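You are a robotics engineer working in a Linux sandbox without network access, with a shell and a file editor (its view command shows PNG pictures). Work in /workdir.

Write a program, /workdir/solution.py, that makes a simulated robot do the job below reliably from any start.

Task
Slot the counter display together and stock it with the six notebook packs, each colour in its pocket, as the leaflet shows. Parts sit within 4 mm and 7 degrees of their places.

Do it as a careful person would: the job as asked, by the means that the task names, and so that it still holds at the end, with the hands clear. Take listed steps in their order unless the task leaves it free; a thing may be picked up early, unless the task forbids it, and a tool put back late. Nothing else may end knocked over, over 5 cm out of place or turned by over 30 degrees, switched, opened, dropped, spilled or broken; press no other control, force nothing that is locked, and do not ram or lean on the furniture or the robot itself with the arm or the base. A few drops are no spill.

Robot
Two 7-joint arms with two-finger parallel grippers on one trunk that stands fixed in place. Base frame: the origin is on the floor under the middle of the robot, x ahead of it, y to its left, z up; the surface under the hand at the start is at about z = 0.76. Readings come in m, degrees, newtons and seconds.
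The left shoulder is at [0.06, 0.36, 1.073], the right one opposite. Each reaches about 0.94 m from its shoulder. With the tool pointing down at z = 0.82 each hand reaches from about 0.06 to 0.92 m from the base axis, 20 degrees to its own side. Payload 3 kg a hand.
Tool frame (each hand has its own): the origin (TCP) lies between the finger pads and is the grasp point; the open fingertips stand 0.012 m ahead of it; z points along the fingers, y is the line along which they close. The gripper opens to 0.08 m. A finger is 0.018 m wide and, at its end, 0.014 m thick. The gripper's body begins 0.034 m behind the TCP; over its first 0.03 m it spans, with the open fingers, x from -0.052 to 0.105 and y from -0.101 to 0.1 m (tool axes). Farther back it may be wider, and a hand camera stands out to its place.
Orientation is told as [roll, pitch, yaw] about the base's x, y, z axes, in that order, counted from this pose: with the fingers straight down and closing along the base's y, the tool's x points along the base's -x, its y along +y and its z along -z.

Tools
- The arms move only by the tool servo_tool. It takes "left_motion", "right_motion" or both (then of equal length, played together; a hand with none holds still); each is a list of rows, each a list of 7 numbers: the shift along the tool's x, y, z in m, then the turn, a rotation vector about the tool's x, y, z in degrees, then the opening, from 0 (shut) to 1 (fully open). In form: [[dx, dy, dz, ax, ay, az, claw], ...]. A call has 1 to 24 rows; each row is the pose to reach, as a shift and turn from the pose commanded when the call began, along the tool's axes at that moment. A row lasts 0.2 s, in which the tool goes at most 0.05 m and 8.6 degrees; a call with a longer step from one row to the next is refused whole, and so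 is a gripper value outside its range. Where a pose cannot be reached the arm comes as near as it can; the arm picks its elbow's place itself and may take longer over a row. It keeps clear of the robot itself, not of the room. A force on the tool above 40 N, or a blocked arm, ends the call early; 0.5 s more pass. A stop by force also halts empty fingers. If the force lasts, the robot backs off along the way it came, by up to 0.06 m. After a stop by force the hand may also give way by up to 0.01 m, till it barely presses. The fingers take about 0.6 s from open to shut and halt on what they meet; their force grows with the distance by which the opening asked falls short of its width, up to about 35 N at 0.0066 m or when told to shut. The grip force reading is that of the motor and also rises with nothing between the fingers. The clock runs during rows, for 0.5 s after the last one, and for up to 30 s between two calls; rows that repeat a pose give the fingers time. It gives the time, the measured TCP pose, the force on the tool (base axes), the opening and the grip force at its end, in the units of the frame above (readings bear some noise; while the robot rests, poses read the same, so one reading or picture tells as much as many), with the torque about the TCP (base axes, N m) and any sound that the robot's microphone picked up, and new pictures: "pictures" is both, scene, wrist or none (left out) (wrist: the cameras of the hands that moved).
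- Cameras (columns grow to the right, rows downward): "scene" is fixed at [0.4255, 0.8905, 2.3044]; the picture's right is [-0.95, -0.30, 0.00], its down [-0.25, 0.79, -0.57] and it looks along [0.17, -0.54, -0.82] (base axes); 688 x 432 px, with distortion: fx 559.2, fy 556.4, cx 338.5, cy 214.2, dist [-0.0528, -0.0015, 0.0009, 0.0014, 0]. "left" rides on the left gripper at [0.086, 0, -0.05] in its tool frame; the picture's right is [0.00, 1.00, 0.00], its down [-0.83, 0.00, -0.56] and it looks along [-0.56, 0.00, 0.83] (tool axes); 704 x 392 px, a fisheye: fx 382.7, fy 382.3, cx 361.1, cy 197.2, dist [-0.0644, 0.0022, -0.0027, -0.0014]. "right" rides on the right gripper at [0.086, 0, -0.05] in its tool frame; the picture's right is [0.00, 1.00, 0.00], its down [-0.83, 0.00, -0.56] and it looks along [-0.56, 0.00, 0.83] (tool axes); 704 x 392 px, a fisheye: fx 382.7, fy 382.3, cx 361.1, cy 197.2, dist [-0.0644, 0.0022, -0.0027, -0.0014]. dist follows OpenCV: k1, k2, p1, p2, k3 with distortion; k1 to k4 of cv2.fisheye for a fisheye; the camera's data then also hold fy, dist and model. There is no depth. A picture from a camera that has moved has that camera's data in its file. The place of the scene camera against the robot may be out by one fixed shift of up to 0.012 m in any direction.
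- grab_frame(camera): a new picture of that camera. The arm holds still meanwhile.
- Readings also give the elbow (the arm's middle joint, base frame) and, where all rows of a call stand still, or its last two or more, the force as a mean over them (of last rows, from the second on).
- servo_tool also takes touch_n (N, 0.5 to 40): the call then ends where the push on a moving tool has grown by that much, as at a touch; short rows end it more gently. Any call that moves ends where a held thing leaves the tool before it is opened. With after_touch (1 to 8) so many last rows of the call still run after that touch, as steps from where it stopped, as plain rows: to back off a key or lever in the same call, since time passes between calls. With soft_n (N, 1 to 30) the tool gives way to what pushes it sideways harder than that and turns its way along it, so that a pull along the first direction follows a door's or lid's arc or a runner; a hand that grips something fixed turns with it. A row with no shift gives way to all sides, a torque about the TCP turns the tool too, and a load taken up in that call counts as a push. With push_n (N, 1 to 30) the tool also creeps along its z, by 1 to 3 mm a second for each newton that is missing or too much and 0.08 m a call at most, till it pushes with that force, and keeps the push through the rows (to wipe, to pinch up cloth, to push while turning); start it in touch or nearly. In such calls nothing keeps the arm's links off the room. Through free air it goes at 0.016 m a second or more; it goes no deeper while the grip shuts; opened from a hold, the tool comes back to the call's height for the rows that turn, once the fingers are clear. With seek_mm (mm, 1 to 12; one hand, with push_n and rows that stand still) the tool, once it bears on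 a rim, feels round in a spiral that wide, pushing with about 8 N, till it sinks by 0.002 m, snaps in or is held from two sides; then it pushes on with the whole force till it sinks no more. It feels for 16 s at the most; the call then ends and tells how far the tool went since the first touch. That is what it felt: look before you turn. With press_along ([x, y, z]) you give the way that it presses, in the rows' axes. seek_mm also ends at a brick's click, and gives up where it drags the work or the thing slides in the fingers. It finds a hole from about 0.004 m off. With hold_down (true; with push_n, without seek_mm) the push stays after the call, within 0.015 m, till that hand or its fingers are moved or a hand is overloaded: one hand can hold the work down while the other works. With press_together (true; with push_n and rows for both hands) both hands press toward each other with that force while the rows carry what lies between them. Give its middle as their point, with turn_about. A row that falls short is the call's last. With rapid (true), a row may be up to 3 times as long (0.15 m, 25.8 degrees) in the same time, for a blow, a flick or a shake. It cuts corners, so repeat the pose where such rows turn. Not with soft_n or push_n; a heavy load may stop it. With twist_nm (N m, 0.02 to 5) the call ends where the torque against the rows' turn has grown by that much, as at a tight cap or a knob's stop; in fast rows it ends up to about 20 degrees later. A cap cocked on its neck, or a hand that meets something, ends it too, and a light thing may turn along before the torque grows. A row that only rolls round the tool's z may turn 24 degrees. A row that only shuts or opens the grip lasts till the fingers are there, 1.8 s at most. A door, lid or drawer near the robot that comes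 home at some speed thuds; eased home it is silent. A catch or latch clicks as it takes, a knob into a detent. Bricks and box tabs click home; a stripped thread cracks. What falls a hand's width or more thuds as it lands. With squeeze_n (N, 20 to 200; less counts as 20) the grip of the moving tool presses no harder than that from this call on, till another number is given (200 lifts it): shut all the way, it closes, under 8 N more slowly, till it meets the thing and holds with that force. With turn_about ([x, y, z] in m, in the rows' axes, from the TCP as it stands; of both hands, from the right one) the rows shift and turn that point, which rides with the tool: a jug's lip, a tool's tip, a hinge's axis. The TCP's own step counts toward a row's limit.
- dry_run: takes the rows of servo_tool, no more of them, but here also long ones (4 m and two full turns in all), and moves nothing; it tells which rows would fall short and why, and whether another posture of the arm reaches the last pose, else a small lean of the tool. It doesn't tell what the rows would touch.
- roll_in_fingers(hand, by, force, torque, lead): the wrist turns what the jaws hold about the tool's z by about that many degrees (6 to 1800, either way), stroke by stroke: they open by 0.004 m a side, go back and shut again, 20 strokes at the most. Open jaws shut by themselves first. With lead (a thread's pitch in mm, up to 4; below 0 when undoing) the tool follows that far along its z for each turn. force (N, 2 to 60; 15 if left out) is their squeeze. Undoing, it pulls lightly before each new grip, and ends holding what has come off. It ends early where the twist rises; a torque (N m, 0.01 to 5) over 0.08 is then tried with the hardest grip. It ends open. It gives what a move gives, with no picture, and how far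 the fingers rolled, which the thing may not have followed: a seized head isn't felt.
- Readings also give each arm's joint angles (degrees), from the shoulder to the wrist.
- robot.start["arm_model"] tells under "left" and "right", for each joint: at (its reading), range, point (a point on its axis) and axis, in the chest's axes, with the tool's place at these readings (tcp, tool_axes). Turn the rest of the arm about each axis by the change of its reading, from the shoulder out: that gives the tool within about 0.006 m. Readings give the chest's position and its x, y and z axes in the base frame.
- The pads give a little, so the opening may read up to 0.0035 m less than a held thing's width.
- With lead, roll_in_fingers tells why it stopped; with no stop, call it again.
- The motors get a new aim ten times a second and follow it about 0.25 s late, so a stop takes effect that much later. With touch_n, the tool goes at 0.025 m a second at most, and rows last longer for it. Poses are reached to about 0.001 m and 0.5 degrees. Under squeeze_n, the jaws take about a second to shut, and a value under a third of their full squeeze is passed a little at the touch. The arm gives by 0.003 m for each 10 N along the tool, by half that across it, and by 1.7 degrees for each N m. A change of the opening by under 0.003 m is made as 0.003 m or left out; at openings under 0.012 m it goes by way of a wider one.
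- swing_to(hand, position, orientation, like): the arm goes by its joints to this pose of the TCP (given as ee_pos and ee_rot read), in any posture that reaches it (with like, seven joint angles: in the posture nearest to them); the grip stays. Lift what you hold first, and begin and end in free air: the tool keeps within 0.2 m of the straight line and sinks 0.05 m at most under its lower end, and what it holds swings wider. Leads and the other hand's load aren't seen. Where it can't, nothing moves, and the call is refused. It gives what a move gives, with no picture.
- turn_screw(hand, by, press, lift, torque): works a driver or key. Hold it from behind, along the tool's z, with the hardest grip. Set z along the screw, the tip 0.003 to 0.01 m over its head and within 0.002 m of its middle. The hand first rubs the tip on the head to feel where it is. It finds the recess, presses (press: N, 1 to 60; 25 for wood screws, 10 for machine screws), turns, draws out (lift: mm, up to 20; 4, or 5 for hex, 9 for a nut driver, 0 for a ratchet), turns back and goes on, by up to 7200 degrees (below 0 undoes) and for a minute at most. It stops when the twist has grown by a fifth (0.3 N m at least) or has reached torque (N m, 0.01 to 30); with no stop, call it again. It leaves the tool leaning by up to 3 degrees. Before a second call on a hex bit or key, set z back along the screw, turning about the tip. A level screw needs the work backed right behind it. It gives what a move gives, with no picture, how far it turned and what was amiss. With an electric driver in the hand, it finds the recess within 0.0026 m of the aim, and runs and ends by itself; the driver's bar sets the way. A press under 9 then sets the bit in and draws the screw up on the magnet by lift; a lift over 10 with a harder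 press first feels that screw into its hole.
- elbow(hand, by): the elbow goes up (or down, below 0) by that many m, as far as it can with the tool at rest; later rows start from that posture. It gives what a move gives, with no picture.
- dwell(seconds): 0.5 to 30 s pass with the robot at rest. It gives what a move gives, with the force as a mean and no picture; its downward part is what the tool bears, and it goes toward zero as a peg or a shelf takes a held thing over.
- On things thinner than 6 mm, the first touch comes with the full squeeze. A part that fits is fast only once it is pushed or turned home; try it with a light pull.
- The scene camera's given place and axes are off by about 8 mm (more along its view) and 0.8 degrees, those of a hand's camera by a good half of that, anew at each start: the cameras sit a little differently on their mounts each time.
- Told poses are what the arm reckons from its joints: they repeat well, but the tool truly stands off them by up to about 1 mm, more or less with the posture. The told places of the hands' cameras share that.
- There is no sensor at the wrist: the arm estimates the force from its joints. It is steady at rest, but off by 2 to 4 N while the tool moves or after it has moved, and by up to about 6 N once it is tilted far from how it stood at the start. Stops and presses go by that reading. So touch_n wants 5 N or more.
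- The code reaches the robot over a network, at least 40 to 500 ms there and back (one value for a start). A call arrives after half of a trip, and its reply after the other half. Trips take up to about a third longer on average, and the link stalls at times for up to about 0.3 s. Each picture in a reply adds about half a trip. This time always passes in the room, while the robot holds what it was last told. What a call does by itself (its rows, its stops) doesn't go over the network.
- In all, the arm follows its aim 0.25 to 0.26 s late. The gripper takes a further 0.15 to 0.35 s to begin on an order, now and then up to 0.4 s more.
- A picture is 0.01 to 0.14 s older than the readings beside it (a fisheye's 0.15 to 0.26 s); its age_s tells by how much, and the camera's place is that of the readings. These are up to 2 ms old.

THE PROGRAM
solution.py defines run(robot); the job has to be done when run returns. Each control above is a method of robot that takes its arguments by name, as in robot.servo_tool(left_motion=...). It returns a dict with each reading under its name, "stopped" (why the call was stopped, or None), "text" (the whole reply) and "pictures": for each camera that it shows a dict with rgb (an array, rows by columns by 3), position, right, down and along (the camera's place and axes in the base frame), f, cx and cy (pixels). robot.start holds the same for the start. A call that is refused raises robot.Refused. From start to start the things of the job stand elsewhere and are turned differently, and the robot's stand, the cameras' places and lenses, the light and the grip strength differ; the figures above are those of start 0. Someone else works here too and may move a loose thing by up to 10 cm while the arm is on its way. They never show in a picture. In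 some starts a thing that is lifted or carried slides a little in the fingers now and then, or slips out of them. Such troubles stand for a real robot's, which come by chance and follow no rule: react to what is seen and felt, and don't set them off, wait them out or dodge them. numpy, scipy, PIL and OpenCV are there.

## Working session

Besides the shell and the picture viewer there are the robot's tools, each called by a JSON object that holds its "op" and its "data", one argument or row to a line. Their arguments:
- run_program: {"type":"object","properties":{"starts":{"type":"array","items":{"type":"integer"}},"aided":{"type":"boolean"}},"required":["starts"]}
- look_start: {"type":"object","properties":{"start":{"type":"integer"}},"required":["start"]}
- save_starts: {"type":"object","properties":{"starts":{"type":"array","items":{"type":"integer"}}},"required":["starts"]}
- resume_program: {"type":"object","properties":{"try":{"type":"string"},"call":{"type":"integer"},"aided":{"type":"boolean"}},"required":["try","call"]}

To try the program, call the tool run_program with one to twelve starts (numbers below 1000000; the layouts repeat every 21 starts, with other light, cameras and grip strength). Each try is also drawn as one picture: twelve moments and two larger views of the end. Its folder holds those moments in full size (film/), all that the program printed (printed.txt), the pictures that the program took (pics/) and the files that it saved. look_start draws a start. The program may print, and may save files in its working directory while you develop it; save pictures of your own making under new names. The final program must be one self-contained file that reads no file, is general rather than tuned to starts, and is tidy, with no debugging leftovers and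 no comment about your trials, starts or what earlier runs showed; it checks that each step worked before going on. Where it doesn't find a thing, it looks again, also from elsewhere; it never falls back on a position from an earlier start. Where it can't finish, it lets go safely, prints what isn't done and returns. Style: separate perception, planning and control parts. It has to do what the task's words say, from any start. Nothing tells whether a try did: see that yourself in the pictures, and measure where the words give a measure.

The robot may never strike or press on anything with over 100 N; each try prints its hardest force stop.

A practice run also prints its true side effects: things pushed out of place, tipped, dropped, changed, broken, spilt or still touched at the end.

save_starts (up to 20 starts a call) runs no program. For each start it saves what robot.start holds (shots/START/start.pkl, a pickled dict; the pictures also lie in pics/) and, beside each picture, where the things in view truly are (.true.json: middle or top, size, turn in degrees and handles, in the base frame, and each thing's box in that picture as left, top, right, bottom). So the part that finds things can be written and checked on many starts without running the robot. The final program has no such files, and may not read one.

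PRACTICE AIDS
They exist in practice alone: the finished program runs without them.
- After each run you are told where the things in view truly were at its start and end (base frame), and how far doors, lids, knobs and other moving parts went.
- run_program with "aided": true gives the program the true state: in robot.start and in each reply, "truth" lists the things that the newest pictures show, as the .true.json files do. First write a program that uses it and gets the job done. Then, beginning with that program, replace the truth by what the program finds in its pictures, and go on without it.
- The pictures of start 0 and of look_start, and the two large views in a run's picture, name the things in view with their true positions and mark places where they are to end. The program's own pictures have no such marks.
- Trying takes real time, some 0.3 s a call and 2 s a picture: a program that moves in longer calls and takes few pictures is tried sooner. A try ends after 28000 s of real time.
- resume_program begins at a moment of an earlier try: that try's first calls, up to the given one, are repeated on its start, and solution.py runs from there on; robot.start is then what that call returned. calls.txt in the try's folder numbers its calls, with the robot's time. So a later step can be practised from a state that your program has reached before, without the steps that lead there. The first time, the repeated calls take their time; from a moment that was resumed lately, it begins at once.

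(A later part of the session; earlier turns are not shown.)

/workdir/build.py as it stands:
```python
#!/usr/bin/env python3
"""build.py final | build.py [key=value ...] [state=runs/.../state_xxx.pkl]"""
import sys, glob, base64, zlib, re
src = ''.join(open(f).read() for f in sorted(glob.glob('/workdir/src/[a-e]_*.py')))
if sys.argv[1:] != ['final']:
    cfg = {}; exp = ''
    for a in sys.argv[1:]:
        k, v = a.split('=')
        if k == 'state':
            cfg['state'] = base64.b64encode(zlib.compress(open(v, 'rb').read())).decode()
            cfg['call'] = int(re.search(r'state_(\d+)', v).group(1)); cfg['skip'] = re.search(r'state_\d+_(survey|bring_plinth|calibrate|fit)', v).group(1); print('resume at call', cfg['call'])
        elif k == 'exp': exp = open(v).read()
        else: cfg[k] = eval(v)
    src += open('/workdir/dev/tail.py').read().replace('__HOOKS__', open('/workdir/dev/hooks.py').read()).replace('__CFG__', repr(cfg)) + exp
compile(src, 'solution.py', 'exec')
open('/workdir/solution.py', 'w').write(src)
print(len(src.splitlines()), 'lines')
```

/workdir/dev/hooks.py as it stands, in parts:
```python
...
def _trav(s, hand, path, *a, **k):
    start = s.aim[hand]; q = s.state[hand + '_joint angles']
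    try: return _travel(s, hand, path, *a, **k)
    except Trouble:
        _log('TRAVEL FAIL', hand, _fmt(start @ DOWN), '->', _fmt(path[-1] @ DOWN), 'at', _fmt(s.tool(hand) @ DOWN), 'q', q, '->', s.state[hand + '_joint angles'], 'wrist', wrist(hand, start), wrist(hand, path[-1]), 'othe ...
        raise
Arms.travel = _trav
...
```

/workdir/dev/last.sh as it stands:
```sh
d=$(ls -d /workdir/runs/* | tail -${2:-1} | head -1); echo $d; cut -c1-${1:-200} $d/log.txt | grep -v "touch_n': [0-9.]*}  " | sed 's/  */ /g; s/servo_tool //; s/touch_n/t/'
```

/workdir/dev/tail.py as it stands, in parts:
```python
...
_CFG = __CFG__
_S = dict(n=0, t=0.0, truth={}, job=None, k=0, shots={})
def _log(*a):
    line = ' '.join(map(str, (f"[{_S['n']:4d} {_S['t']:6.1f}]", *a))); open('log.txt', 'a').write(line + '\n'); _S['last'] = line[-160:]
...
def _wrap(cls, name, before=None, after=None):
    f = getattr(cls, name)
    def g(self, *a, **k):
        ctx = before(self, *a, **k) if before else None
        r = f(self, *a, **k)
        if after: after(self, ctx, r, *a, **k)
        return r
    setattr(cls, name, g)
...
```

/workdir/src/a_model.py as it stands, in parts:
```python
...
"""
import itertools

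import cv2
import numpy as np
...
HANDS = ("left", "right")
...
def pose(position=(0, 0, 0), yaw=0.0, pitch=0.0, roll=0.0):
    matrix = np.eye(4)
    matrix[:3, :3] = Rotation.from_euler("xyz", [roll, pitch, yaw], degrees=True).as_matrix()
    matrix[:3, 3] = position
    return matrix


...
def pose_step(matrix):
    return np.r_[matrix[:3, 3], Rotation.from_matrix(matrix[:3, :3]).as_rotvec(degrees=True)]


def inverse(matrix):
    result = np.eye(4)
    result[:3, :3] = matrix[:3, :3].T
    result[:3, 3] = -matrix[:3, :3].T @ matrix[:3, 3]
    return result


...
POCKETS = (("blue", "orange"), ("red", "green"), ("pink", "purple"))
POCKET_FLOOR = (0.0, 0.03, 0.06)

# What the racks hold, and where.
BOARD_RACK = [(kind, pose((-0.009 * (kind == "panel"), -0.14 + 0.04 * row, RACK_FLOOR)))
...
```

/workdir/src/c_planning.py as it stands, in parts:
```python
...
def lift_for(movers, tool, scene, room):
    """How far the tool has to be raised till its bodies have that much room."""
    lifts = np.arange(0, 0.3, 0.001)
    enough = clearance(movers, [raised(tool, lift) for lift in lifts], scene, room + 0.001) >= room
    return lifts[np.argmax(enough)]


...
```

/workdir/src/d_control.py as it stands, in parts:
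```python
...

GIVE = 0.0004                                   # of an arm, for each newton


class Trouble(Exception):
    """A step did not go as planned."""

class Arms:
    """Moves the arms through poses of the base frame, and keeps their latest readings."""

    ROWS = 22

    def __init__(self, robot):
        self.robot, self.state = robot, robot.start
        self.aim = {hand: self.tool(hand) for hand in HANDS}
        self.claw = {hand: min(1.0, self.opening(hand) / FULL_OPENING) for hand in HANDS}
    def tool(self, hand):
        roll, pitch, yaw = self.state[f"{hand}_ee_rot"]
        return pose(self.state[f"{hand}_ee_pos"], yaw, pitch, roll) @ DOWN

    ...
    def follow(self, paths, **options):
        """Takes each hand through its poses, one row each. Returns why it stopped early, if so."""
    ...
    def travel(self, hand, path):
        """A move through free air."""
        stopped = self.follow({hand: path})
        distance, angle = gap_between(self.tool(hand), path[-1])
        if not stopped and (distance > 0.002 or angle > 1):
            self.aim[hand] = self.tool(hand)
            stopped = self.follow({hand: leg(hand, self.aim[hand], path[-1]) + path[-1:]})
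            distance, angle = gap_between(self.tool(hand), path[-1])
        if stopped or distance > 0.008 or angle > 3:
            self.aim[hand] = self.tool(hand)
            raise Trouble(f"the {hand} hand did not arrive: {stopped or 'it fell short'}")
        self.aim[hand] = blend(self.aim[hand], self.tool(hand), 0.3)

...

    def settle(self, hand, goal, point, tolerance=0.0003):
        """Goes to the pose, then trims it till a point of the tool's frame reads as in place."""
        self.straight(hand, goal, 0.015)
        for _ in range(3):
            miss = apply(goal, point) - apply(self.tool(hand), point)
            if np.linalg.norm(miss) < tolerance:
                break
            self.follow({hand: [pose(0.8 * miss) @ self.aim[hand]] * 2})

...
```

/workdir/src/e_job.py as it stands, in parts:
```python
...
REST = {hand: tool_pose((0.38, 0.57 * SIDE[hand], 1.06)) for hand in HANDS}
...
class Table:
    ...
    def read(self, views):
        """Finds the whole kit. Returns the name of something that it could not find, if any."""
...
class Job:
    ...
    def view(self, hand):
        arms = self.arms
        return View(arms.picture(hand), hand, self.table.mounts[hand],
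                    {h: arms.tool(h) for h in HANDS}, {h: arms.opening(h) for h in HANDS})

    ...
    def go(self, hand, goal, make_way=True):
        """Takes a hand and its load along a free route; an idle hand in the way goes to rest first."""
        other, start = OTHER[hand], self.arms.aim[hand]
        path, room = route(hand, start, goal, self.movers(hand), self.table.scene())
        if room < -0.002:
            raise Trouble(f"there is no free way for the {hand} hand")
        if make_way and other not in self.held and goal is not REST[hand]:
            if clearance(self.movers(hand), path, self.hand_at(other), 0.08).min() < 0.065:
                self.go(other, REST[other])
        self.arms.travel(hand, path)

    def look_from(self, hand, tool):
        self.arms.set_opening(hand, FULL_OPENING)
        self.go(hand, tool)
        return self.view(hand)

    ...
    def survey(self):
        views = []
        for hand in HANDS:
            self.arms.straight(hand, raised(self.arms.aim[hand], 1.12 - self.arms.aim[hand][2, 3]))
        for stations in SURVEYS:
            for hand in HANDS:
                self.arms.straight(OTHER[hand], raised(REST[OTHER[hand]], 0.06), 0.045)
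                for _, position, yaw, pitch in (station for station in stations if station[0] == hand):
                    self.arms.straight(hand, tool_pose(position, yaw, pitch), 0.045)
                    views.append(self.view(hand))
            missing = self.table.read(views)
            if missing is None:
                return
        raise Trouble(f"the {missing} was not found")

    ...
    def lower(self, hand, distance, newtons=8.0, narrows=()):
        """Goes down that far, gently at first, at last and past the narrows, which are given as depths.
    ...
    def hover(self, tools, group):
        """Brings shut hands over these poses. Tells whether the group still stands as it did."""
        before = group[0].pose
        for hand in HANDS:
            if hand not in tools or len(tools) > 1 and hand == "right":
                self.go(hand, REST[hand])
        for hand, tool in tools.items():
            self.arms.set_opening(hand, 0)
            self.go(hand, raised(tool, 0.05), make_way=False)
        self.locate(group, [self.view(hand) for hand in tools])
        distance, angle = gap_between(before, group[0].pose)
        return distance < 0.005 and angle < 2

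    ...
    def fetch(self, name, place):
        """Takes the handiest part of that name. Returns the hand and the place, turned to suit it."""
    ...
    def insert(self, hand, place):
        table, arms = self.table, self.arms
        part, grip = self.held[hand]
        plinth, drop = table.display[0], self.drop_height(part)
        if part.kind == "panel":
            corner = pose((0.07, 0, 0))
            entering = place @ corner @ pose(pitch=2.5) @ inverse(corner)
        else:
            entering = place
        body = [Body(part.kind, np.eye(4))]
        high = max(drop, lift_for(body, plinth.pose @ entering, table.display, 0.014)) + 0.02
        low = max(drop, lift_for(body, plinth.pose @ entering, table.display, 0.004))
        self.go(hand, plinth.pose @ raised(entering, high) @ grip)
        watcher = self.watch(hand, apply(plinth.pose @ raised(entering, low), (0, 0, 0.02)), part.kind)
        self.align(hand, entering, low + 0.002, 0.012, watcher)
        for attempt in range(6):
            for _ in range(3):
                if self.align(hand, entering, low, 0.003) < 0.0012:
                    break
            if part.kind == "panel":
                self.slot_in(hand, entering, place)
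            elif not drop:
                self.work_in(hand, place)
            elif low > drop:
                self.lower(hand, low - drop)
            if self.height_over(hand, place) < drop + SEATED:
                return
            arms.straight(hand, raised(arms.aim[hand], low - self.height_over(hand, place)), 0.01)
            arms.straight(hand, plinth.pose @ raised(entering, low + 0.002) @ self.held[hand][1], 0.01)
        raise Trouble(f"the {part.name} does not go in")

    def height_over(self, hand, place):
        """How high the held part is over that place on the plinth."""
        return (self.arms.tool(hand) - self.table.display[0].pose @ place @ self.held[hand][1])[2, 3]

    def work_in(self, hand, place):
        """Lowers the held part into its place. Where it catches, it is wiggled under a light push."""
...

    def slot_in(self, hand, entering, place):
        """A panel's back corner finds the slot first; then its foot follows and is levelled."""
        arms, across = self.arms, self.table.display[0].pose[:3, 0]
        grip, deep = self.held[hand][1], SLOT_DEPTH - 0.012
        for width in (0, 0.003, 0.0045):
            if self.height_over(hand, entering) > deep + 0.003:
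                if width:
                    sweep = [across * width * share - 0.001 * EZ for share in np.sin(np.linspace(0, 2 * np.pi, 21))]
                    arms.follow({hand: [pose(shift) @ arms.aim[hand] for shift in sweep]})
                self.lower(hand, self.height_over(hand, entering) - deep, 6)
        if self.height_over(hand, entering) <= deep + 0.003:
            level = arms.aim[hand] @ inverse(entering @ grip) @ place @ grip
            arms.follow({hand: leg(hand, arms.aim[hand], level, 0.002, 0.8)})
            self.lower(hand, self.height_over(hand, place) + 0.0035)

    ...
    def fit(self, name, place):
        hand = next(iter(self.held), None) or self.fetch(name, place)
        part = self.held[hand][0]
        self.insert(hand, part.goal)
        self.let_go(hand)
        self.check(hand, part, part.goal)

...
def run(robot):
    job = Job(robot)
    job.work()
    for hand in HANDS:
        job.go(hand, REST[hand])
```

{"op": "resume_program", "data": {
  "try": "020_start0",
  "call": 428
}}

```text
start 0: the program ran to its end; ended at 812 s after 1 calls; force stops 0; side effects: show riser0 is still touched; picture: runs/021_start0/film.png
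truly, at the start (base frame, m): display plinth middle [0.747, -0.062, 0.773], turned 136.0 degrees; stepped side panel middle [0.78, 0.274, 0.842], turned -90.0 degrees; stepped side panel middle [0.82, 0.274, 0.842], turned -90.0 degrees; stepped side panel middle [0.86, 0.274, 0.842], turned -90.0 degrees; price board middle [0.62, 0.265, 0.788], turned -90.0 degrees; low cross board middle [0.7, 0.265, 0.803], turned -90.0 degrees; high cross board middle [0.74, 0.265, 0.818], turned -90.0 degrees; tall cross board middle [0.9, 0.265, 0.833], turned -90.0 degrees; low riser middle [0.542, 0.264, 0.775], turned 112.0 degrees; low riser middle [0.481, 0.075, 0.775], turned 63.0 degrees; tall riser middle [0.506, -0.312, 0.79], turned -153.0 degrees; tall riser middle [0.435, -0.107, 0.79], turned -162.0 degrees; blue notebook pack middle [0.756, -0.438, 0.839], turned -85.0 degrees; orange notebook pack middle [0.804, -0.303, 0.839], turned -85.0 degrees; red notebook pack middle [0.684, -0.314, 0.839], turned -85.0 degrees; green notebook pack middle [0.816, -0.432, 0.839], turned -85.0 degrees
truly, at the end (base frame, m): display plinth middle [0.533, -0.053, 0.773], turned -91.0 degrees; stepped side panel middle [0.526, 0.057, 0.845], turned -1.0 degrees; stepped side panel middle [0.523, -0.053, 0.845], turned -1.0 degrees; stepped side panel middle [0.521, -0.163, 0.845], turned -1.0 degrees; price board middle [0.467, -0.051, 0.809], turned -91.0 degrees; low cross board middle [0.505, -0.053, 0.824], turned -91.0 degrees; high cross board middle [0.542, -0.054, 0.839], turned -91.0 degrees; tall cross board middle [0.581, -0.055, 0.854], turned -91.0 degrees; low riser middle [0.557, 0.38, 0.775], turned 90.0 degrees; low riser middle [0.487, 0.186, 0.775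], turned 180.0 degrees; tall riser middle [0.506, -0.312, 0.79], turned -153.0 degrees; tall riser middle [0.391, -0.404, 0.79], turned -90.0 degrees; blue notebook pack middle [0.756, -0.438, 0.839], turned -85.0 degrees; orange notebook pack middle [0.804, -0.303, 0.839], turned -85.0 degrees; red notebook pack middle [0.684, -0.314, 0.839], turned -85.0 degrees; green notebook pack middle [0.816, -0.432, 0.839], turned -85.0 degrees
[0.5541, 0.3366, 0.8024] [66.1, 42.4, -58.1, 132.5, 62.2, 40.5, -38.9] [0.2229, 0.164, 1.277] [-0.5, -0.7, 0.5]
time_s: 811.7
left_ee_pos: [0.5542, 0.3961, 0.802]
left_ee_rot: [-0.1, 0.0, 0.0]
left_contact_force: [-1.5, -2.5, 7.0]
left_wrist_torque: [0.23, -0.1, -0.14]
left_gripper_width: 0.0
left_gripper_force: 20.1
left_joint angles: [58.7, 42.2, -57.6, 132.3, 61.8, 40.2, -45.7]
left_elbow: [0.247, 0.187, 1.2781]
 1, -0.0002, 1.0]] None
```

```bash
cd /workdir && cat > solution.py <<'EOF'
import numpy as np
def run(robot):
    def rep(tag, s):
        for h in ('left', 'right'): print(tag, s['time_s'], s[h + '_ee_pos'], s[h + '_ee_rot'], s[h + '_joint angles'], s[h + '_elbow'])
    rep('start', robot.start)
    row = [[0.016 * i / 3, -0.016 * i / 3, 0, 0, 0, 0, 1] for i in range(1, 4)]
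    print(robot.dry_run(left_motion=row)['text'][:500])
    out = robot.elbow(hand='left', by=0.3); rep('elbow', out); print(out['stopped'], out['text'][:150], out['text'][-200:])
    out = robot.elbow(hand='right', by=0.3); rep('elbow', out)
    print(robot.dry_run(left_motion=row)['text'][:500])
EOF
```

```text
(no output)
```

{"op": "resume_program", "data": {
  "try": "020_start0",
  "call": 553
}}

```text
start 0: the program ran to its end; ended at 1020 s after 4 calls; force stops 1, the hardest at 40 N; side effects: show riser3 is still touched; picture: runs/022_start0/film.png
truly, at the start (base frame, m): display plinth middle [0.747, -0.062, 0.773], turned 136.0 degrees; stepped side panel middle [0.78, 0.274, 0.842], turned -90.0 degrees; stepped side panel middle [0.82, 0.274, 0.842], turned -90.0 degrees; stepped side panel middle [0.86, 0.274, 0.842], turned -90.0 degrees; price board middle [0.62, 0.265, 0.788], turned -90.0 degrees; low cross board middle [0.7, 0.265, 0.803], turned -90.0 degrees; high cross board middle [0.74, 0.265, 0.818], turned -90.0 degrees; tall cross board middle [0.9, 0.265, 0.833], turned -90.0 degrees; low riser middle [0.542, 0.264, 0.775], turned 112.0 degrees; low riser middle [0.481, 0.075, 0.775], turned 63.0 degrees; tall riser middle [0.506, -0.312, 0.79], turned -153.0 degrees; tall riser middle [0.435, -0.107, 0.79], turned -162.0 degrees; blue notebook pack middle [0.756, -0.438, 0.839], turned -85.0 degrees; orange notebook pack middle [0.804, -0.303, 0.839], turned -85.0 degrees; red notebook pack middle [0.684, -0.314, 0.839], turned -85.0 degrees; green notebook pack middle [0.816, -0.432, 0.839], turned -85.0 degrees
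truly, at the end (base frame, m): display plinth middle [0.533, -0.053, 0.773], turned -91.0 degrees; stepped side panel middle [0.526, 0.057, 0.845], turned -1.0 degrees; stepped side panel middle [0.523, -0.053, 0.845], turned -2.0 degrees; stepped side panel middle [0.52, -0.163, 0.845], turned -1.0 degrees; price board middle [0.467, -0.051, 0.809], turned -91.0 degrees; low cross board middle [0.505, -0.053, 0.824], turned -91.0 degrees; high cross board middle [0.542, -0.053, 0.839], turned -91.0 degrees; tall cross board middle [0.581, -0.054, 0.854], turned -91.0 degrees; low riser middle [0.525, 0.003, 0.801], turned -91.0 degrees; low riser middle [0.521, -0.107, 0.801], turned -92.0 degrees; tall riser middle [0.506, -0.312, 0.79], turned -153.0 degrees; tall riser middle [0.563, 0.002, 0.985], turned 89.0 degrees; blue notebook pack middle [0.756, -0.438, 0.839], turned -85.0 degrees; orange notebook pack middle [0.804, -0.303, 0.839], turned -85.0 degrees; red notebook pack middle [0.684, -0.314, 0.839], turned -85.0 degrees; green notebook pack middle [0.816, -0.432, 0.839], turned -85.0 degrees
start 1016.0 [0.4216, 0.1631, 1.1774] [-0.1, 0.0, -42.6] [61.0, -30.4, -26.2, 129.7, -13.1, 78.4, -1.9] [0.0449, 0.462, 1.383]
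start 1016.0 [0.5628, 0.0021, 1.0155] [-0.1, 0.3, 88.8] [-83.4, -37.7, 107.4, 104.6, 38.7, 67.8, -77.4] [0.114, -0.1391, 1.3079]
every row is in reach
elbow 1017.5 [0.4216, 0.163, 1.1773] [-0.1, 0.0, -42.6] [51.1, -28.5, -18.4, 129.9, -8.8, 77.5, -5.9] [0.029, 0.4402, 1.388]
elbow 1017.5 [0.5627, 0.0021, 1.0155] [-0.1, 0.3, 88.8] [-83.4, -37.7, 107.4, 104.6, 38.7, 67.8, -77.4] [0.114, -0.1391, 1.3079]
None time_s: 1017.5
left_ee_pos: [0.4216, 0.163, 1.1773]
left_ee_rot: [-0.1, 0.0, -42.6]
left_contact_force: [0.2, 0.1, -0.5]
left_wrist_torque: [0.06, 0.2  38.7, 67.8, -77.4]
right_elbow: [0.114, -0.1391, 1.3079]
chest position: [-0.0002, -0.0001, 1.073]
chest axes: [[1.0, 0.0, 0.0], [0.0, 1.0, 0.0], [0.0, 0.0, 1.0]]
stops so far: 1, the hardest at 40 N
elbow 1019.4 [0.4218, 0.1631, 1.1773] [-0.1, 0.0, -42.6] [51.1, -28.5, -18.5, 129.9, -8.8, 77.5, -5.9] [0.029, 0.4402, 1.388]
elbow 1019.4 [0.5631, 0.0021, 1.0153] [-0.1, 0.0, 88.8] [-114.7, -17.7, 147.8, 106.8, 10.8, 58.5, -60.1] [0.1678, -0.231, 1.3529]
every row is in reach
```

```bash
cd /workdir && python - <<'EOF'
p='src/d_control.py'; s=open(p).read()
s=s.replace('''class Arms:''','''class FellShort(Trouble):
    """A hand came only near to its goal."""


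class Arms:''')
s=s.replace('''        if stopped or distance > 0.008 or angle > 3:
            self.aim[hand] = self.tool(hand)
            raise Trouble(f"the {hand} hand did not arrive: {stopped or 'it fell short'}")
''','''        if stopped:
            raise Trouble(f"the {hand} hand was {stopped}")
        if distance > 0.008 or angle > 3:
            self.aim[hand] = self.tool(hand)
            raise FellShort(f"the {hand} hand fell short of its goal")
''')
s=s.replace('''    def settle(self''','''    def wound_up(self, hand):
        """Whether the elbow has wandered off to one side."""
        return abs(self.state[f"{hand}_joint angles"][2]) > 40

    def unwind(self, hand, tool):
        """Takes up the plain posture for this pose; the hand may swing wide meanwhile."""
        turn = Rotation.from_matrix((tool @ DOWN)[:3, :3]).as_euler("xyz", degrees=True)
        self.state = self.robot.swing_to(hand=hand, position=tool[:3, 3].tolist(), orientation=turn.tolist(),
                                         like=PLAIN_POSTURE)
        self.aim[hand] = self.tool(hand) if self.state["stopped"] else tool

    def settle(self''')
s=s.replace('''GIVE = 0.0004                                   # of an arm, for each newton
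''','''GIVE = 0.0004                                   # of an arm, for each newton
PLAIN_POSTURE = [30, -30, 0, 140, 0, 65, 30]
''')
open(p,'w').write(s)
p='src/e_job.py'; s=open(p).read()
s=s.replace('''                self.go(other, REST[other])
        self.arms.travel(hand, path)
''','''                self.rest(other)
        self.arms.travel(hand, path)

    def rest(self, hand):
        with suppress(FellShort):
            self.go(hand, REST[hand], make_way=False)
        if self.arms.wound_up(hand):
            self.arms.unwind(hand, REST[hand])
''').replace(" and goal is not REST[hand]:",":")
s=s.replace('''        self.go(hand, tool)
        return self.view(hand)''','''        with suppress(FellShort):
            self.go(hand, tool)
        return self.view(hand)''')
s=s.replace("                self.go(hand, REST[hand])\n        for hand, tool in tools","                self.rest(hand)\n        for hand, tool in tools")
s=s.replace("        job.go(hand, REST[hand])","        job.rest(hand)")
s=s.replace('''        hand = next(iter(self.held), None) or self.fetch(name, place)
''','''        for hand in HANDS:
            if self.arms.wound_up(hand) and hand not in self.held:
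                self.rest(hand)
        hand = next(iter(self.held), None) or self.fetch(name, place)
''')
s=s.replace('''        else:
            entering = place
''','''        elif part.kind in POCKETED:
            entering = place @ pose((0, -0.0015, 0))
            entering = pose((0, -0.0015, 0)) @ place
        else:
            entering = place
'''.replace("            entering = place @ pose((0, -0.0015, 0))\n",""))
s=s.replace('''            elif not drop:
                self.work_in(hand, place)
            elif low > drop:
                self.lower(hand, low - drop)
''','''            elif part.kind in POCKETED:
                self.slide_in(hand, place, drop)
            else:
                self.work_in(hand, place)
''')
s=s.replace('''    def slot_in(self, hand''','''    def slide_in(self, hand, place, drop):
        """A pocket's back wall is higher than its front: the part keeps off that wall till it is
        past its top, and then goes down close along it."""
        arms = self.arms
        if self.lower(hand, 0.011) < 0.002:
            arms.follow({hand: [pose(self.table.display[0].pose[:3, 1] * 0.002) @ arms.aim[hand]] * 2})
            if drop:
                self.lower(hand, self.height_over(hand, place) - drop)
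            else:
                self.work_in(hand, place)

    def slot_in(self, hand''')
s=s.replace('''        low = max(drop, lift_for(body, plinth.pose @ entering, table.display, 0.004))
''','''        low = lift_for(body, plinth.pose @ entering, table.display, 0.004)
''').replace("high = max(drop, lift_for(body, plinth.pose @ entering, table.display, 0.014)) + 0.02","high = lift_for(body, plinth.pose @ entering, table.display, 0.014) + 0.02")
open(p,'w').write(s)
p='src/a_model.py'; s=open(p).read()
s=s.replace("import itertools\n","import itertools\nfrom contextlib import suppress\n")
s=s.replace("POCKET_FLOOR = (0.0, 0.03, 0.06)\n","POCKET_FLOOR = (0.0, 0.03, 0.06)\nPOCKETED = (\"low riser\", \"tall riser\", \"pack\")\n")
open(p,'w').write(s)
p='dev/hooks.py'; s=open(p).read()
s=s.replace("""'\\n', s.state['text'][:300])""","""'elbows', s.state['left_elbow'], s.state['right_elbow'], 'WHY', s.robot.r.dry_run(**{hand + '_motion': [[*pose_step(inverse(s.aim[hand]) @ path[-1]).tolist(), 1]]})['text'][:300] if not s.state['stopped'] and _CFG.get('why') else '')""")
s+='''_wrap(Arms, 'unwind', lambda s, h, t: (s.state[h + '_joint angles'], _S['t']), lambda s, c, r, h, t: _log('  unwind', h, c[0], '->', s.state[h + '_joint angles'], '%.1fs' % (_S['t'] - c[1])))
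_wrap(Job, 'recover', lambda s: _log('RECOVER', repr(__import__('sys').exc_info()[1])[:200]))
'''
open(p,'w').write(s)
EOF
ls runs/020_start0/*.pkl; python build.py overlays=1 state=runs/020_start0/state_0538_fit_tall_riser.pkl
```

```text
runs/020_start0/state_0390_fit_low_riser.pkl
runs/020_start0/state_0395_fit_low_riser.pkl
runs/020_start0/state_0399_fit_low_riser.pkl
runs/020_start0/state_0478_fit_low_riser.pkl
runs/020_start0/state_0538_fit_tall_riser.pkl
runs/020_start0/state_0553_fit_tall_riser.pkl
runs/020_start0/state_0556_fit_tall_riser.pkl
runs/020_start0/state_0559_fit_tall_riser.pkl
resume at call 538
2031 lines
```

{"op": "resume_program", "data": {
  "try": "020_start0",
  "call": 538
}}

```text
start 0: the program ran to its end; ended at 1508 s after 312 calls; force stops 1, the hardest at 40 N; side effects: none; picture: runs/023_start0/film.png
truly, at the start (base frame, m): display plinth middle [0.747, -0.062, 0.773], turned 136.0 degrees; stepped side panel middle [0.78, 0.274, 0.842], turned -90.0 degrees; stepped side panel middle [0.82, 0.274, 0.842], turned -90.0 degrees; stepped side panel middle [0.86, 0.274, 0.842], turned -90.0 degrees; price board middle [0.62, 0.265, 0.788], turned -90.0 degrees; low cross board middle [0.7, 0.265, 0.803], turned -90.0 degrees; high cross board middle [0.74, 0.265, 0.818], turned -90.0 degrees; tall cross board middle [0.9, 0.265, 0.833], turned -90.0 degrees; low riser middle [0.542, 0.264, 0.775], turned 112.0 degrees; low riser middle [0.481, 0.075, 0.775], turned 63.0 degrees; tall riser middle [0.506, -0.312, 0.79], turned -153.0 degrees; tall riser middle [0.435, -0.107, 0.79], turned -162.0 degrees; blue notebook pack middle [0.756, -0.438, 0.839], turned -85.0 degrees; orange notebook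 pack middle [0.804, -0.303, 0.839], turned -85.0 degrees; red notebook pack middle [0.684, -0.314, 0.839], turned -85.0 degrees; green notebook pack middle [0.816, -0.432, 0.839], turned -85.0 degrees
truly, at the end (base frame, m): display plinth middle [0.533, -0.053, 0.773], turned -91.0 degrees; stepped side panel middle [0.526, 0.057, 0.844], turned -1.0 degrees; stepped side panel middle [0.523, -0.053, 0.844], turned -1.0 degrees; stepped side panel middle [0.521, -0.163, 0.844], turned -1.0 degrees; price board middle [0.467, -0.051, 0.808], turned -91.0 degrees; low cross board middle [0.504, -0.053, 0.823], turned -91.0 degrees; high cross board middle [0.543, -0.054, 0.838], turned -91.0 degrees; tall cross board middle [0.581, -0.054, 0.854], turned -91.0 degrees; tall riser middle [0.561, -0.109, 0.816], turned 90.0 degrees; tall riser middle [0.564, 0.001, 0.816], turned 90.0 degrees; blue notebook pack middle [0.488, 0.002, 0.859], turned -92.0 degrees; orange notebook pack middle [0.484, -0.106, 0.859], turned -92.0 degrees; red notebook pack middle [0.526, 0.001, 0.889], turned -92.0 degrees; green notebook pack middle [0.523, -0.11, 0.889], turned -93.0 degrees; pink notebook pack middle [0.564, 0.001, 0.919], turned -92.0 degrees; purple notebook pack middle [0.562, -0.11, 0.919], turned -93.0 degrees
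Trying again: the right hand was stopped in row 15 (right hand): the held thing left the tool; the commanded pose is now the measured one.
, in locate
  File "solution.py", line 1354, in find_again
  File "solution.py", line 1353, in <lambda>
  File "solution.py", line 740, in find
KeyError: 'post'
```

```bash
cd /workdir && bash dev/last.sh 200
```

```text
/workdir/runs/023_start0
[ 538 979.9] ===== fit tall riser
[ 540 987.3] unwind left [28.6, -50.4, -54.2, 146.0, -40.7, 74.0, 0.5] -> [13.5, -38.9, -42.8, 147.5, -28.0, 66.0, -10.1] 1.4s
[ 543 993.9] confirm tall riser True (-0.61 -1.11 -0.00 | 0.00 -0.00 0.22) sup 0.88
[ 548 1002.5] close_on tall riser right (0.0 0.0 59.0 | 0.00 0.00 -180.00) True w 0.0289
[ 553 1016.4] TRAVEL FAIL left (380.0 570.0 1060.0 | 0.00 0.00 0.00) -> (422.9 140.0 1178.8 | 0.00 0.00 -45.00) at (420.3 161.9 1178.6 | 0.10 -0.10 -42.70) q [13.6, -39.0, -42.8, 147.5, -28.1, 65.9, -
[ 555 1016.4] held True moved (0.94 -0.12 0.65 | -0.06 -2.42 0.01) disp (-0.06 -0.24 -0.31 | -0.14 -0.03 -0.03) rel (-53.4 25.2 196.0 | 0.18 -2.49 -0.05) sup 0.32 0.62
[ 561 1022.9] held True moved (-0.74 0.34 -1.34 | 0.51 1.76 -0.10) disp (-0.01 -0.20 -0.20 | -0.11 -0.05 -0.04) rel (-55.8 27.1 166.8 | 0.55 1.69 -0.13) sup 0.51 0.67
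[ 567 1028.8] held True moved (-0.54 0.52 0.19 | 0.39 1.32 -0.41) disp (-0.00 -0.20 -0.20 | -0.11 -0.04 -0.03) rel (-55.3 25.5 166.9 | 0.14 1.40 -0.64) sup 0.62 0.76
[ 572 1037.9] lower 11.0 left -0.6
[ 574 1043.4] lower 38.0 left -0.1
[ 574 1043.4] inserted, height 90.9
[ 579 1048.2] part tall riser True (0.31 0.55 -1.06 | -0.49 0.11 0.66) sup 0.88
[ 579 1048.2] ===== fit tall riser
[ 581 1059.0] unwind right [-76.9, -37.6, 40.2, 147.7, 25.9, 65.1, -54.4] -> [13.2, -38.9, -42.7, 147.5, -27.7, 65.8, -10.3] 4.3s
[ 584 1067.7] confirm tall riser True (1.14 -1.38 0.00 | 0.00 -0.00 0.17) sup 0.75
[ 589 1076.2] close_on tall riser right (0.0 0.0 59.0 | 0.00 0.00 -180.00) True w 0.0289
[ 594 1085.6] held True moved (-1.70 -0.25 -1.39 | 0.03 0.67 0.16) disp (-0.31 -0.15 -0.23 | -0.13 0.08 -0.06) rel (52.9 24.5 194.7 | 0.06 0.59 0.31) sup 0.61 0.38
[ 600 1092.0] held True moved (0.83 -0.11 -0.37 | -0.26 -0.36 -0.07) disp (-0.13 -0.13 -0.18 | -0.11 0.02 -0.05) rel (55.7 25.5 167.1 | -0.22 -0.21 0.15) sup 0.63 0.38
[ 605 1101.0] lower 11.0 left 0.2
[ 607 1106.4] lower 37.8 left 0.3
[ 607 1106.4] inserted, height 91.3
[ 612 1111.3] part tall riser True (0.51 0.33 -1.22 | -0.56 -0.02 0.76) sup 0.82
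[ 612 1111.3] ===== fit blue pack
[ 614 1120.7] unwind right [107.6, 35.1, -144.0, 148.1, 22.6, 63.7, -52.0] -> [13.5, -39.1, -42.9, 147.6, -27.9, 65.9, -10.2] 4.0s
[ 616 1125.0] part blue pack True (-0.03 0.19 0.00 | 0.09 -0.00 0.02) sup 0.78
[ 622 1135.0] close_on blue pack right (0.0 0.0 141.5 | 0.00 0.00 -180.00) True w 0.0294
[ 625 1142.8] unwind left [14.6, -39.5, -43.6, 147.2, -28.6, 66.5, -9.3] -> [13.6, -38.9, -42.8, 147.3, -27.9, 66.2, -9.9] 1.0s
[ 629 1150.9] held True moved (-0.76 -0.28 -1.98 | -0.00 0.51 0.39) disp (-0.01 -0.11 -0.22 | -0.09 -0.03 -0.02) rel (-56.4 -48.3 133.9 | 0.29 0.54 0.35) sup 0.54 0.63
[ 635 1157.4] held True moved (0.25 -0.01 -1.34 | 0.10 -0.07 0.23) disp (-0.10 -0.09 -0.21 | -0.09 0.01 -0.00) rel (-55.2 -49.5 105.6 | 0.09 -0.17 0.07) sup 0.74 0.65
[ 640 1166.2] lower 11.0 left 0.4
[ 642 1173.3] . {'t': 8} STOP row 20 (right hand): touch r [0.4882 0.0034 0.9312] F[-0.5, 0.8, -2.4] w0.0294
[ 642 1173.3] lower 71.9 left 4.0
[ 642 1173.3] inserted, height 0.5
[ 647 1178.0] part blue pack True (0.70 0.66 -0.51 | 0.14 -0.04 -0.38) sup 0.77
[ 647 1178.0] ===== fit orange pack
[ 649 1183.4] part orange pack True (-0.27 1.88 0.00 | 0.75 -0.00 -0.18) sup 0.78
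[ 655 1193.6] close_on orange pack right (-24.0 0.0 141.5 | 0.00 0.00 -180.00) True w 0.0294
[ 660 1201.0] held True moved (-0.01 0.50 0.07 | 0.22 0.02 0.32) disp (0.18 -0.28 -0.03 | -0.14 -0.11 -0.06) rel (56.5 -48.9 135.4 | 0.45 0.03 0.62) sup 0.70 0.66
[ 665 1206.1] held True moved (0.28 0.37 -0.80 | 0.12 -0.07 0.11) disp (0.22 -0.20 0.02 | -0.10 -0.11 -0.06) rel (55.5 -49.4 106.0 | 0.13 -0.04 0.33) sup 0.77 0.70
[ 669 1213.9] lower 11.0 left -0.7
[ 671 1221.0] . {'t': 8} STOP row 20 (right hand): touch r [ 0.486 -0.0825 0.9282] F[0.2, -0.3, -0.6] w0.0294
[ 671 1221.0] lower 71.4 left 3.3
[ 671 1221.0] inserted, height -0.2
[ 676 1225.9] part orange pack True (0.02 0.67 -0.65 | 0.44 -0.25 -0.26) sup 0.82
[ 676 1225.9] ===== fit red pack
[ 678 1230.4] part red pack True (-0.51 -0.23 0.00 | -0.05 -0.00 0.35) sup 0.75
[ 684 1240.3] close_on red pack right (0.0 0.0 141.5 | 0.00 0.00 -180.00) True w 0.0294
[ 687 1246.8] unwind left [11.8, -38.4, -41.4, 147.5, -26.5, 65.7, -11.2] -> [10.8, -37.5, -40.6, 147.6, -25.7, 65.0, -11.9] 1.1s
[ 691 1254.6] confirm plinth True (0.20 1.20 -0.00 | -0.00 0.00 0.06) sup 0.72
[ 691 1254.6] held True moved (-0.51 -0.55 0.13 | -0.10 0.48 0.10) disp (-0.24 -0.09 -0.77 | -0.07 0.07 0.01) rel (-55.6 -13.5 207.7 | -0.14 0.51 0.09) sup 0.68 0.62
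[ 697 1261.7] confirm plinth True (0.38 -0.64 0.77 | 0.07 -0.07 -0.09) sup 0.69
[ 697 1261.7] held True moved (0.14 -0.92 -0.42 | -0.16 -0.08 0.24) disp (-0.01 -0.15 -0.06 | -0.05 -0.01 -0.02) rel (-54.7 -12.1 136.7 | -0.11 0.01 0.45) sup 0.79 0.63
[ 702 1270.8] lower 11.0 left -0.2
[ 704 1277.8] . {'t': 8} STOP row 20 (right hand): touch r [0.5266 0.0027 0.9577] F[-0.1, -2.0, -0.3] w0.0294
[ 704 1277.8] lower 72.5 left 3.5
[ 704 1277.8] inserted, height -0.0
[ 709 1282.5] part red pack True (0.56 1.22 -0.34 | 0.23 -0.13 -0.52) sup 0.67
[ 709 1282.5] ===== fit green pack
[ 711 1288.2] part green pack True (-0.04 0.10 -0.00 | -0.00 -0.00 -0.21) sup 0.75
[ 716 1297.3] close_on green pack right (24.0 0.0 141.5 | 0.00 0.00 -180.00) True w 0.0297
[ 721 1305.8] held True moved (-1.03 -0.96 2.01 | -0.16 1.26 0.65) disp (0.04 -0.09 0.07 | -0.05 -0.01 -0.02) rel (54.4 -12.0 206.8 | -0.10 1.37 0.90) sup 0.65 0.65
[ 727 1313.7] held True moved (0.26 -0.50 -1.91 | 0.07 -0.68 0.72) disp (0.01 0.00 0.05 | -0.01 0.00 -0.02) rel (54.9 -12.7 137.2 | 0.21 -0.73 0.86) sup 0.74 0.80
[ 733 1320.1] held True moved (-0.11 -0.13 0.21 | 0.02 -0.09 0.20) disp (-0.02 -0.02 0.01 | -0.01 0.02 -0.01) rel (55.0 -12.6 136.7 | 0.05 -0.22 0.24) sup 0.74 0.79
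[ 736 1326.9] . {'t': 8.0} STOP row 9 (right hand): touch r [ 0.5219 -0.1325 1.0328] F[2.0, -0.7, -3.0] w0.0297
[ 736 1326.9] lower 11.0 left 5.1
[ 740 1328.8] held True moved (0.34 -0.16 0.72 | 0.12 -0.34 0.30) disp (-0.01 -0.01 0.14 | -0.00 0.02 -0.01) rel (56.3 -12.3 138.7 | 0.15 -0.67 0.48) sup 0.70 0.81
[ 746 1335.2] held True moved (0.22 -0.35 -0.20 | -0.04 -0.08 0.22) disp (-0.00 -0.04 0.18 | -0.01 0.02 -0.00) rel (55.8 -12.4 136.1 | 0.02 -0.34 0.17) sup 0.74 0.78
[ 751 1344.0] . {'t': 8.0} STOP row 8 (right hand): touch r [ 0.5219 -0.1319 1.0327] F[-0.3, -1.1, -2.0] w0.0297
[ 751 1344.0] lower 11.0 left 5.8
[ 755 1345.9] held True moved (-0.06 0.24 0.08 | 0.07 0.01 -0.05) disp (-0.01 -0.03 0.17 | -0.00 0.02 -0.00) rel (54.4 -12.1 138.9 | -0.10 0.17 0.12) sup 0.74 0.82
[ 760 1355.1] lower 11.0 left -0.6
[ 762 1362.0] . {'t': 8} STOP row 20 (right hand): touch r [ 0.5225 -0.1328 0.9572] F[-1.5, -1.6, -1.5] w0.0297
[ 762 1362.0] lower 73.6 left 3.9
[ 762 1362.0] inserted, height 0.4
[ 767 1366.5] part green pack True (0.47 0.93 -0.26 | 0.04 0.22 -1.50) sup 0.79
[ 767 1366.5] ===== fit pink pack
[ 769 1371.3] part pink pack True (-0.17 0.32 0.00 | 0.14 -0.00 -0.09) sup 0.78
[ 775 1381.2] close_on pink pack right (0.0 0.0 141.5 | 0.00 0.00 -180.00) True w 0.0297
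[ 781 1395.6] confirm plinth True (0.02 1.06 -0.00 | -0.00 0.00 0.14) sup 0.74
[ 781 1395.6] held True moved (-0.91 -0.40 0.94 | 0.01 0.55 0.18) disp (-0.17 -0.19 -0.52 | -0.03 0.04 -0.05) rel (-56.2 24.6 237.4 | 0.04 0.61 0.31) sup 0.78 0.74
[ 787 1402.9] held True moved (0.47 0.27 -0.45 | 0.11 -0.30 0.00) disp (-0.07 -0.17 0.09 | -0.07 0.04 -0.02) rel (-54.6 25.9 167.0 | -0.12 -0.29 -0.19) sup 0.80 0.55
[ 792 1411.8] lower 11.0 left -0.4
[ 794 1418.9] . {'t': 8} STOP row 20 (right hand): touch r [0.5658 0.0018 0.9875] F[-0.3, -1.8, -0.5] w0.0297
[ 794 1418.9] lower 71.5 left 3.9
[ 794 1418.9] inserted, height 0.4
[ 799 1423.6] part pink pack True (0.96 0.42 -0.01 | -0.21 -0.33 -0.45) sup 0.64
[ 799 1423.6] ===== fit purple pack
[ 801 1429.2] part purple pack True (0.06 -0.04 -0.00 | -0.01 -0.00 0.04) sup 0.84
[ 808 1440.3] close_on purple pack right (0.0 0.0 141.5 | 0.00 0.00 -180.00) True w 0.0294
[ 813 1447.3] held True moved (0.10 0.30 -0.11 | 0.28 -0.13 -0.24) disp (-0.08 -0.08 -0.42 | -0.03 -0.01 -0.05) rel (54.5 26.6 236.5 | 0.50 -0.01 0.24) sup 0.80 0.57
[ 819 1454.6] held True moved (0.10 -0.25 -0.53 | -0.03 0.29 0.76) disp (-0.05 -0.07 -0.11 | -0.05 0.01 -0.05) rel (55.2 24.6 167.2 | -0.00 0.06 0.92) sup 0.78 0.64
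[ 825 1461.1] held True moved (0.13 -0.62 0.70 | -0.04 -0.10 0.49) disp (-0.08 -0.12 -0.10 | -0.04 0.05 -0.08) rel (54.9 25.6 166.6 | -0.05 -0.08 0.39) sup 0.73 0.69
[ 827 1466.8] lower 11.0 left 0.1
[ 829 1473.8] . {'t': 8} STOP row 20 (right hand): touch r [ 0.5624 -0.1085 0.9881] F[-0.2, -1.0, -0.4] w0.0294
[ 829 1473.8] lower 72.6 left 4.3
[ 829 1473.8] inserted, height 0.8
[ 834 1478.5] part purple pack True (0.41 1.50 -0.29 | 0.24 0.06 -1.12) sup 0.78
[ 834 1478.5] ===== fit post
[ 836 1484.1] part post True (0.19 0.13 0.00 | 0.05 -0.00 -0.19) sup 0.73
[ 843 1494.8] close_on post right (0.0 0.0 241.5 | 0.00 18.00 0.00) True w 0.0138
[ 845 1500.2] . {} STOP row 15 (right hand): the held thing left the tool; the comma r [ 0.7488 -0.158 1.0627] F[1.0, -0.9, 0.3] w0.0
[ 845 1500.2] TRAVEL FAIL right (889.6 -316.0 1042.2 | 0.03 18.05 -175.51) -> (610.6 0.3 1062.5 | -0.00 18.00 -1.34) at (748.8 -158.0 1062.7 | -0.10 -0.80 91.10) q [5.2, 48.1, -3.9, 55.7, 4.0, 58.2, -
[ 845 1500.2] RECOVER Trouble('the right hand was stopped in row 15 (right hand): the held thing left the tool; the commanded pose is now the measured one')
[ 848 1503.4] confirm post False (0.00 0.00 0.00 | -0.00 0.00 -0.00) sup 0.00
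[ 850 1507.7] EXC vel
<run_path>.Trouble: the right hand was stopped in row 15 (right hand): the held thing left the tool; the commanded pose is now the measured one
During handling of the above exception, another exception occurred:
Traceback (most recent call last):
 File "solution.py", line 2026, in run
 File "solution.py", line 1905, in run
 File "solution.py", line 1898, in work
 File "solution.py", line 1891, in persist
 File "solution.py", line 1874, in recover
 File "solution.py", line 1883, in find_dropped
 File "solution.py", line 1474, in locate
 File "solution.py", line 1354, in find_again
 File "solution.py", line 1353, in <lambda>
 File "solution.py", line 740, in find
KeyError: 'post'
[ 850 1507.7] end; cpu 38
```

View /workdir/runs/023_start0/film.png

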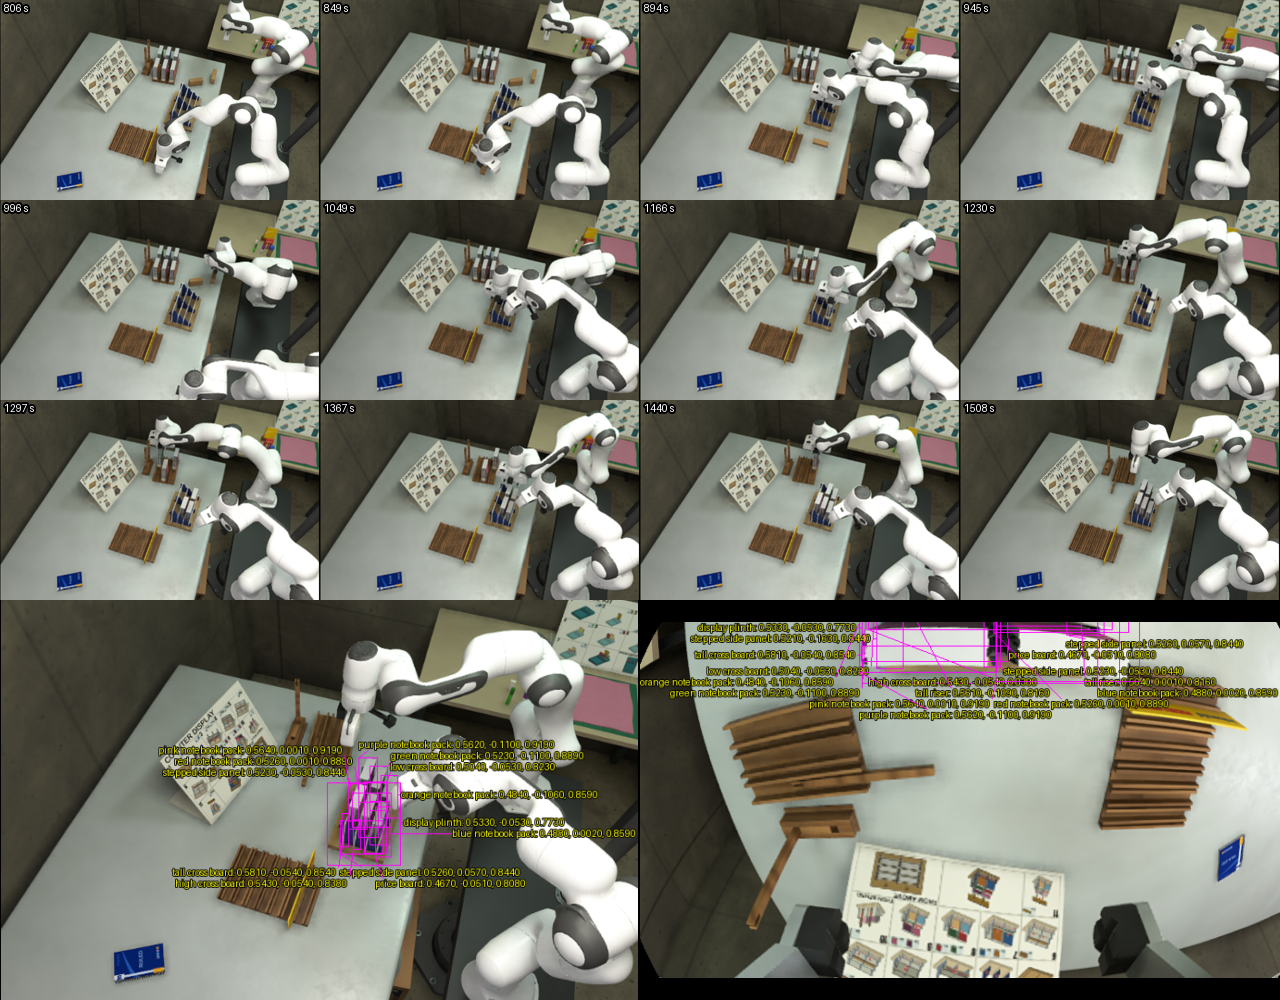

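```bash
cd /workdir && python build.py overlays=1 state=runs/023_start0/state_0834_fit_post.pkl
```

```text
resume at call 834
2031 lines
```

{"op": "resume_program", "data": {
  "try": "023_start0",
  "call": 834
}}

```text
start 0: the program ran to its end; ended at 1805 s after 236 calls; force stops 5, the hardest at 62 N; side effects: show post0 is still touched; picture: runs/024_start0/film.png
truly, at the start (base frame, m): display plinth middle [0.747, -0.062, 0.773], turned 136.0 degrees; stepped side panel middle [0.78, 0.274, 0.842], turned -90.0 degrees; stepped side panel middle [0.82, 0.274, 0.842], turned -90.0 degrees; stepped side panel middle [0.86, 0.274, 0.842], turned -90.0 degrees; price board middle [0.62, 0.265, 0.788], turned -90.0 degrees; low cross board middle [0.7, 0.265, 0.803], turned -90.0 degrees; high cross board middle [0.74, 0.265, 0.818], turned -90.0 degrees; tall cross board middle [0.9, 0.265, 0.833], turned -90.0 degrees; low riser middle [0.542, 0.264, 0.775], turned 112.0 degrees; low riser middle [0.481, 0.075, 0.775], turned 63.0 degrees; tall riser middle [0.506, -0.312, 0.79], turned -153.0 degrees; tall riser middle [0.435, -0.107, 0.79], turned -162.0 degrees; blue notebook pack middle [0.756, -0.438, 0.839], turned -85.0 degrees; orange notebook pack middle [0.804, -0.303, 0.839], turned -85.0 degrees; red notebook pack middle [0.684, -0.314, 0.839], turned -85.0 degrees; green notebook pack middle [0.816, -0.432, 0.839], turned -85.0 degrees
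truly, at the end (base frame, m): display plinth middle [0.533, -0.053, 0.773], turned -91.0 degrees; stepped side panel middle [0.526, 0.057, 0.845], turned -2.0 degrees; stepped side panel middle [0.523, -0.053, 0.844], turned -1.0 degrees; stepped side panel middle [0.52, -0.164, 0.845], turned -1.0 degrees; price board middle [0.467, -0.052, 0.808], turned -91.0 degrees; low cross board middle [0.504, -0.053, 0.824], turned -91.0 degrees; high cross board middle [0.543, -0.054, 0.839], turned -91.0 degrees; tall cross board middle [0.581, -0.055, 0.854], turned -91.0 degrees; low riser middle [0.525, 0.003, 0.801], turned -93.0 degrees; low riser middle [0.521, -0.107, 0.801], turned -92.0 degrees; tall riser middle [0.56, -0.11, 0.816], turned 90.0 degrees; tall riser middle [0.564, 0.0, 0.816], turned 89.0 degrees; blue notebook pack middle [0.488, 0.002, 0.859], turned -92.0 degrees; orange notebook pack middle [0.483, -0.107, 0.86], turned -92.0 degrees; red notebook pack middle [0.524, 0.005, 0.889], turned -94.0 degrees; green notebook pack middle [0.509, -0.107, 0.945], turned -96.0 degrees
Trying again: the post does not go in.
Trying again: the post does not go in.
Trying again: the right hand was stopped in row 2 (right hand): the force on the tool passed its limit at 54 N (the readings are from after the stop); the commanded pose is now the measured one.
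stopped in row 2 (right hand): the force on the tool passed its limit at 62 N (the readings are from after the stop); the commanded pose is now the measured one
```

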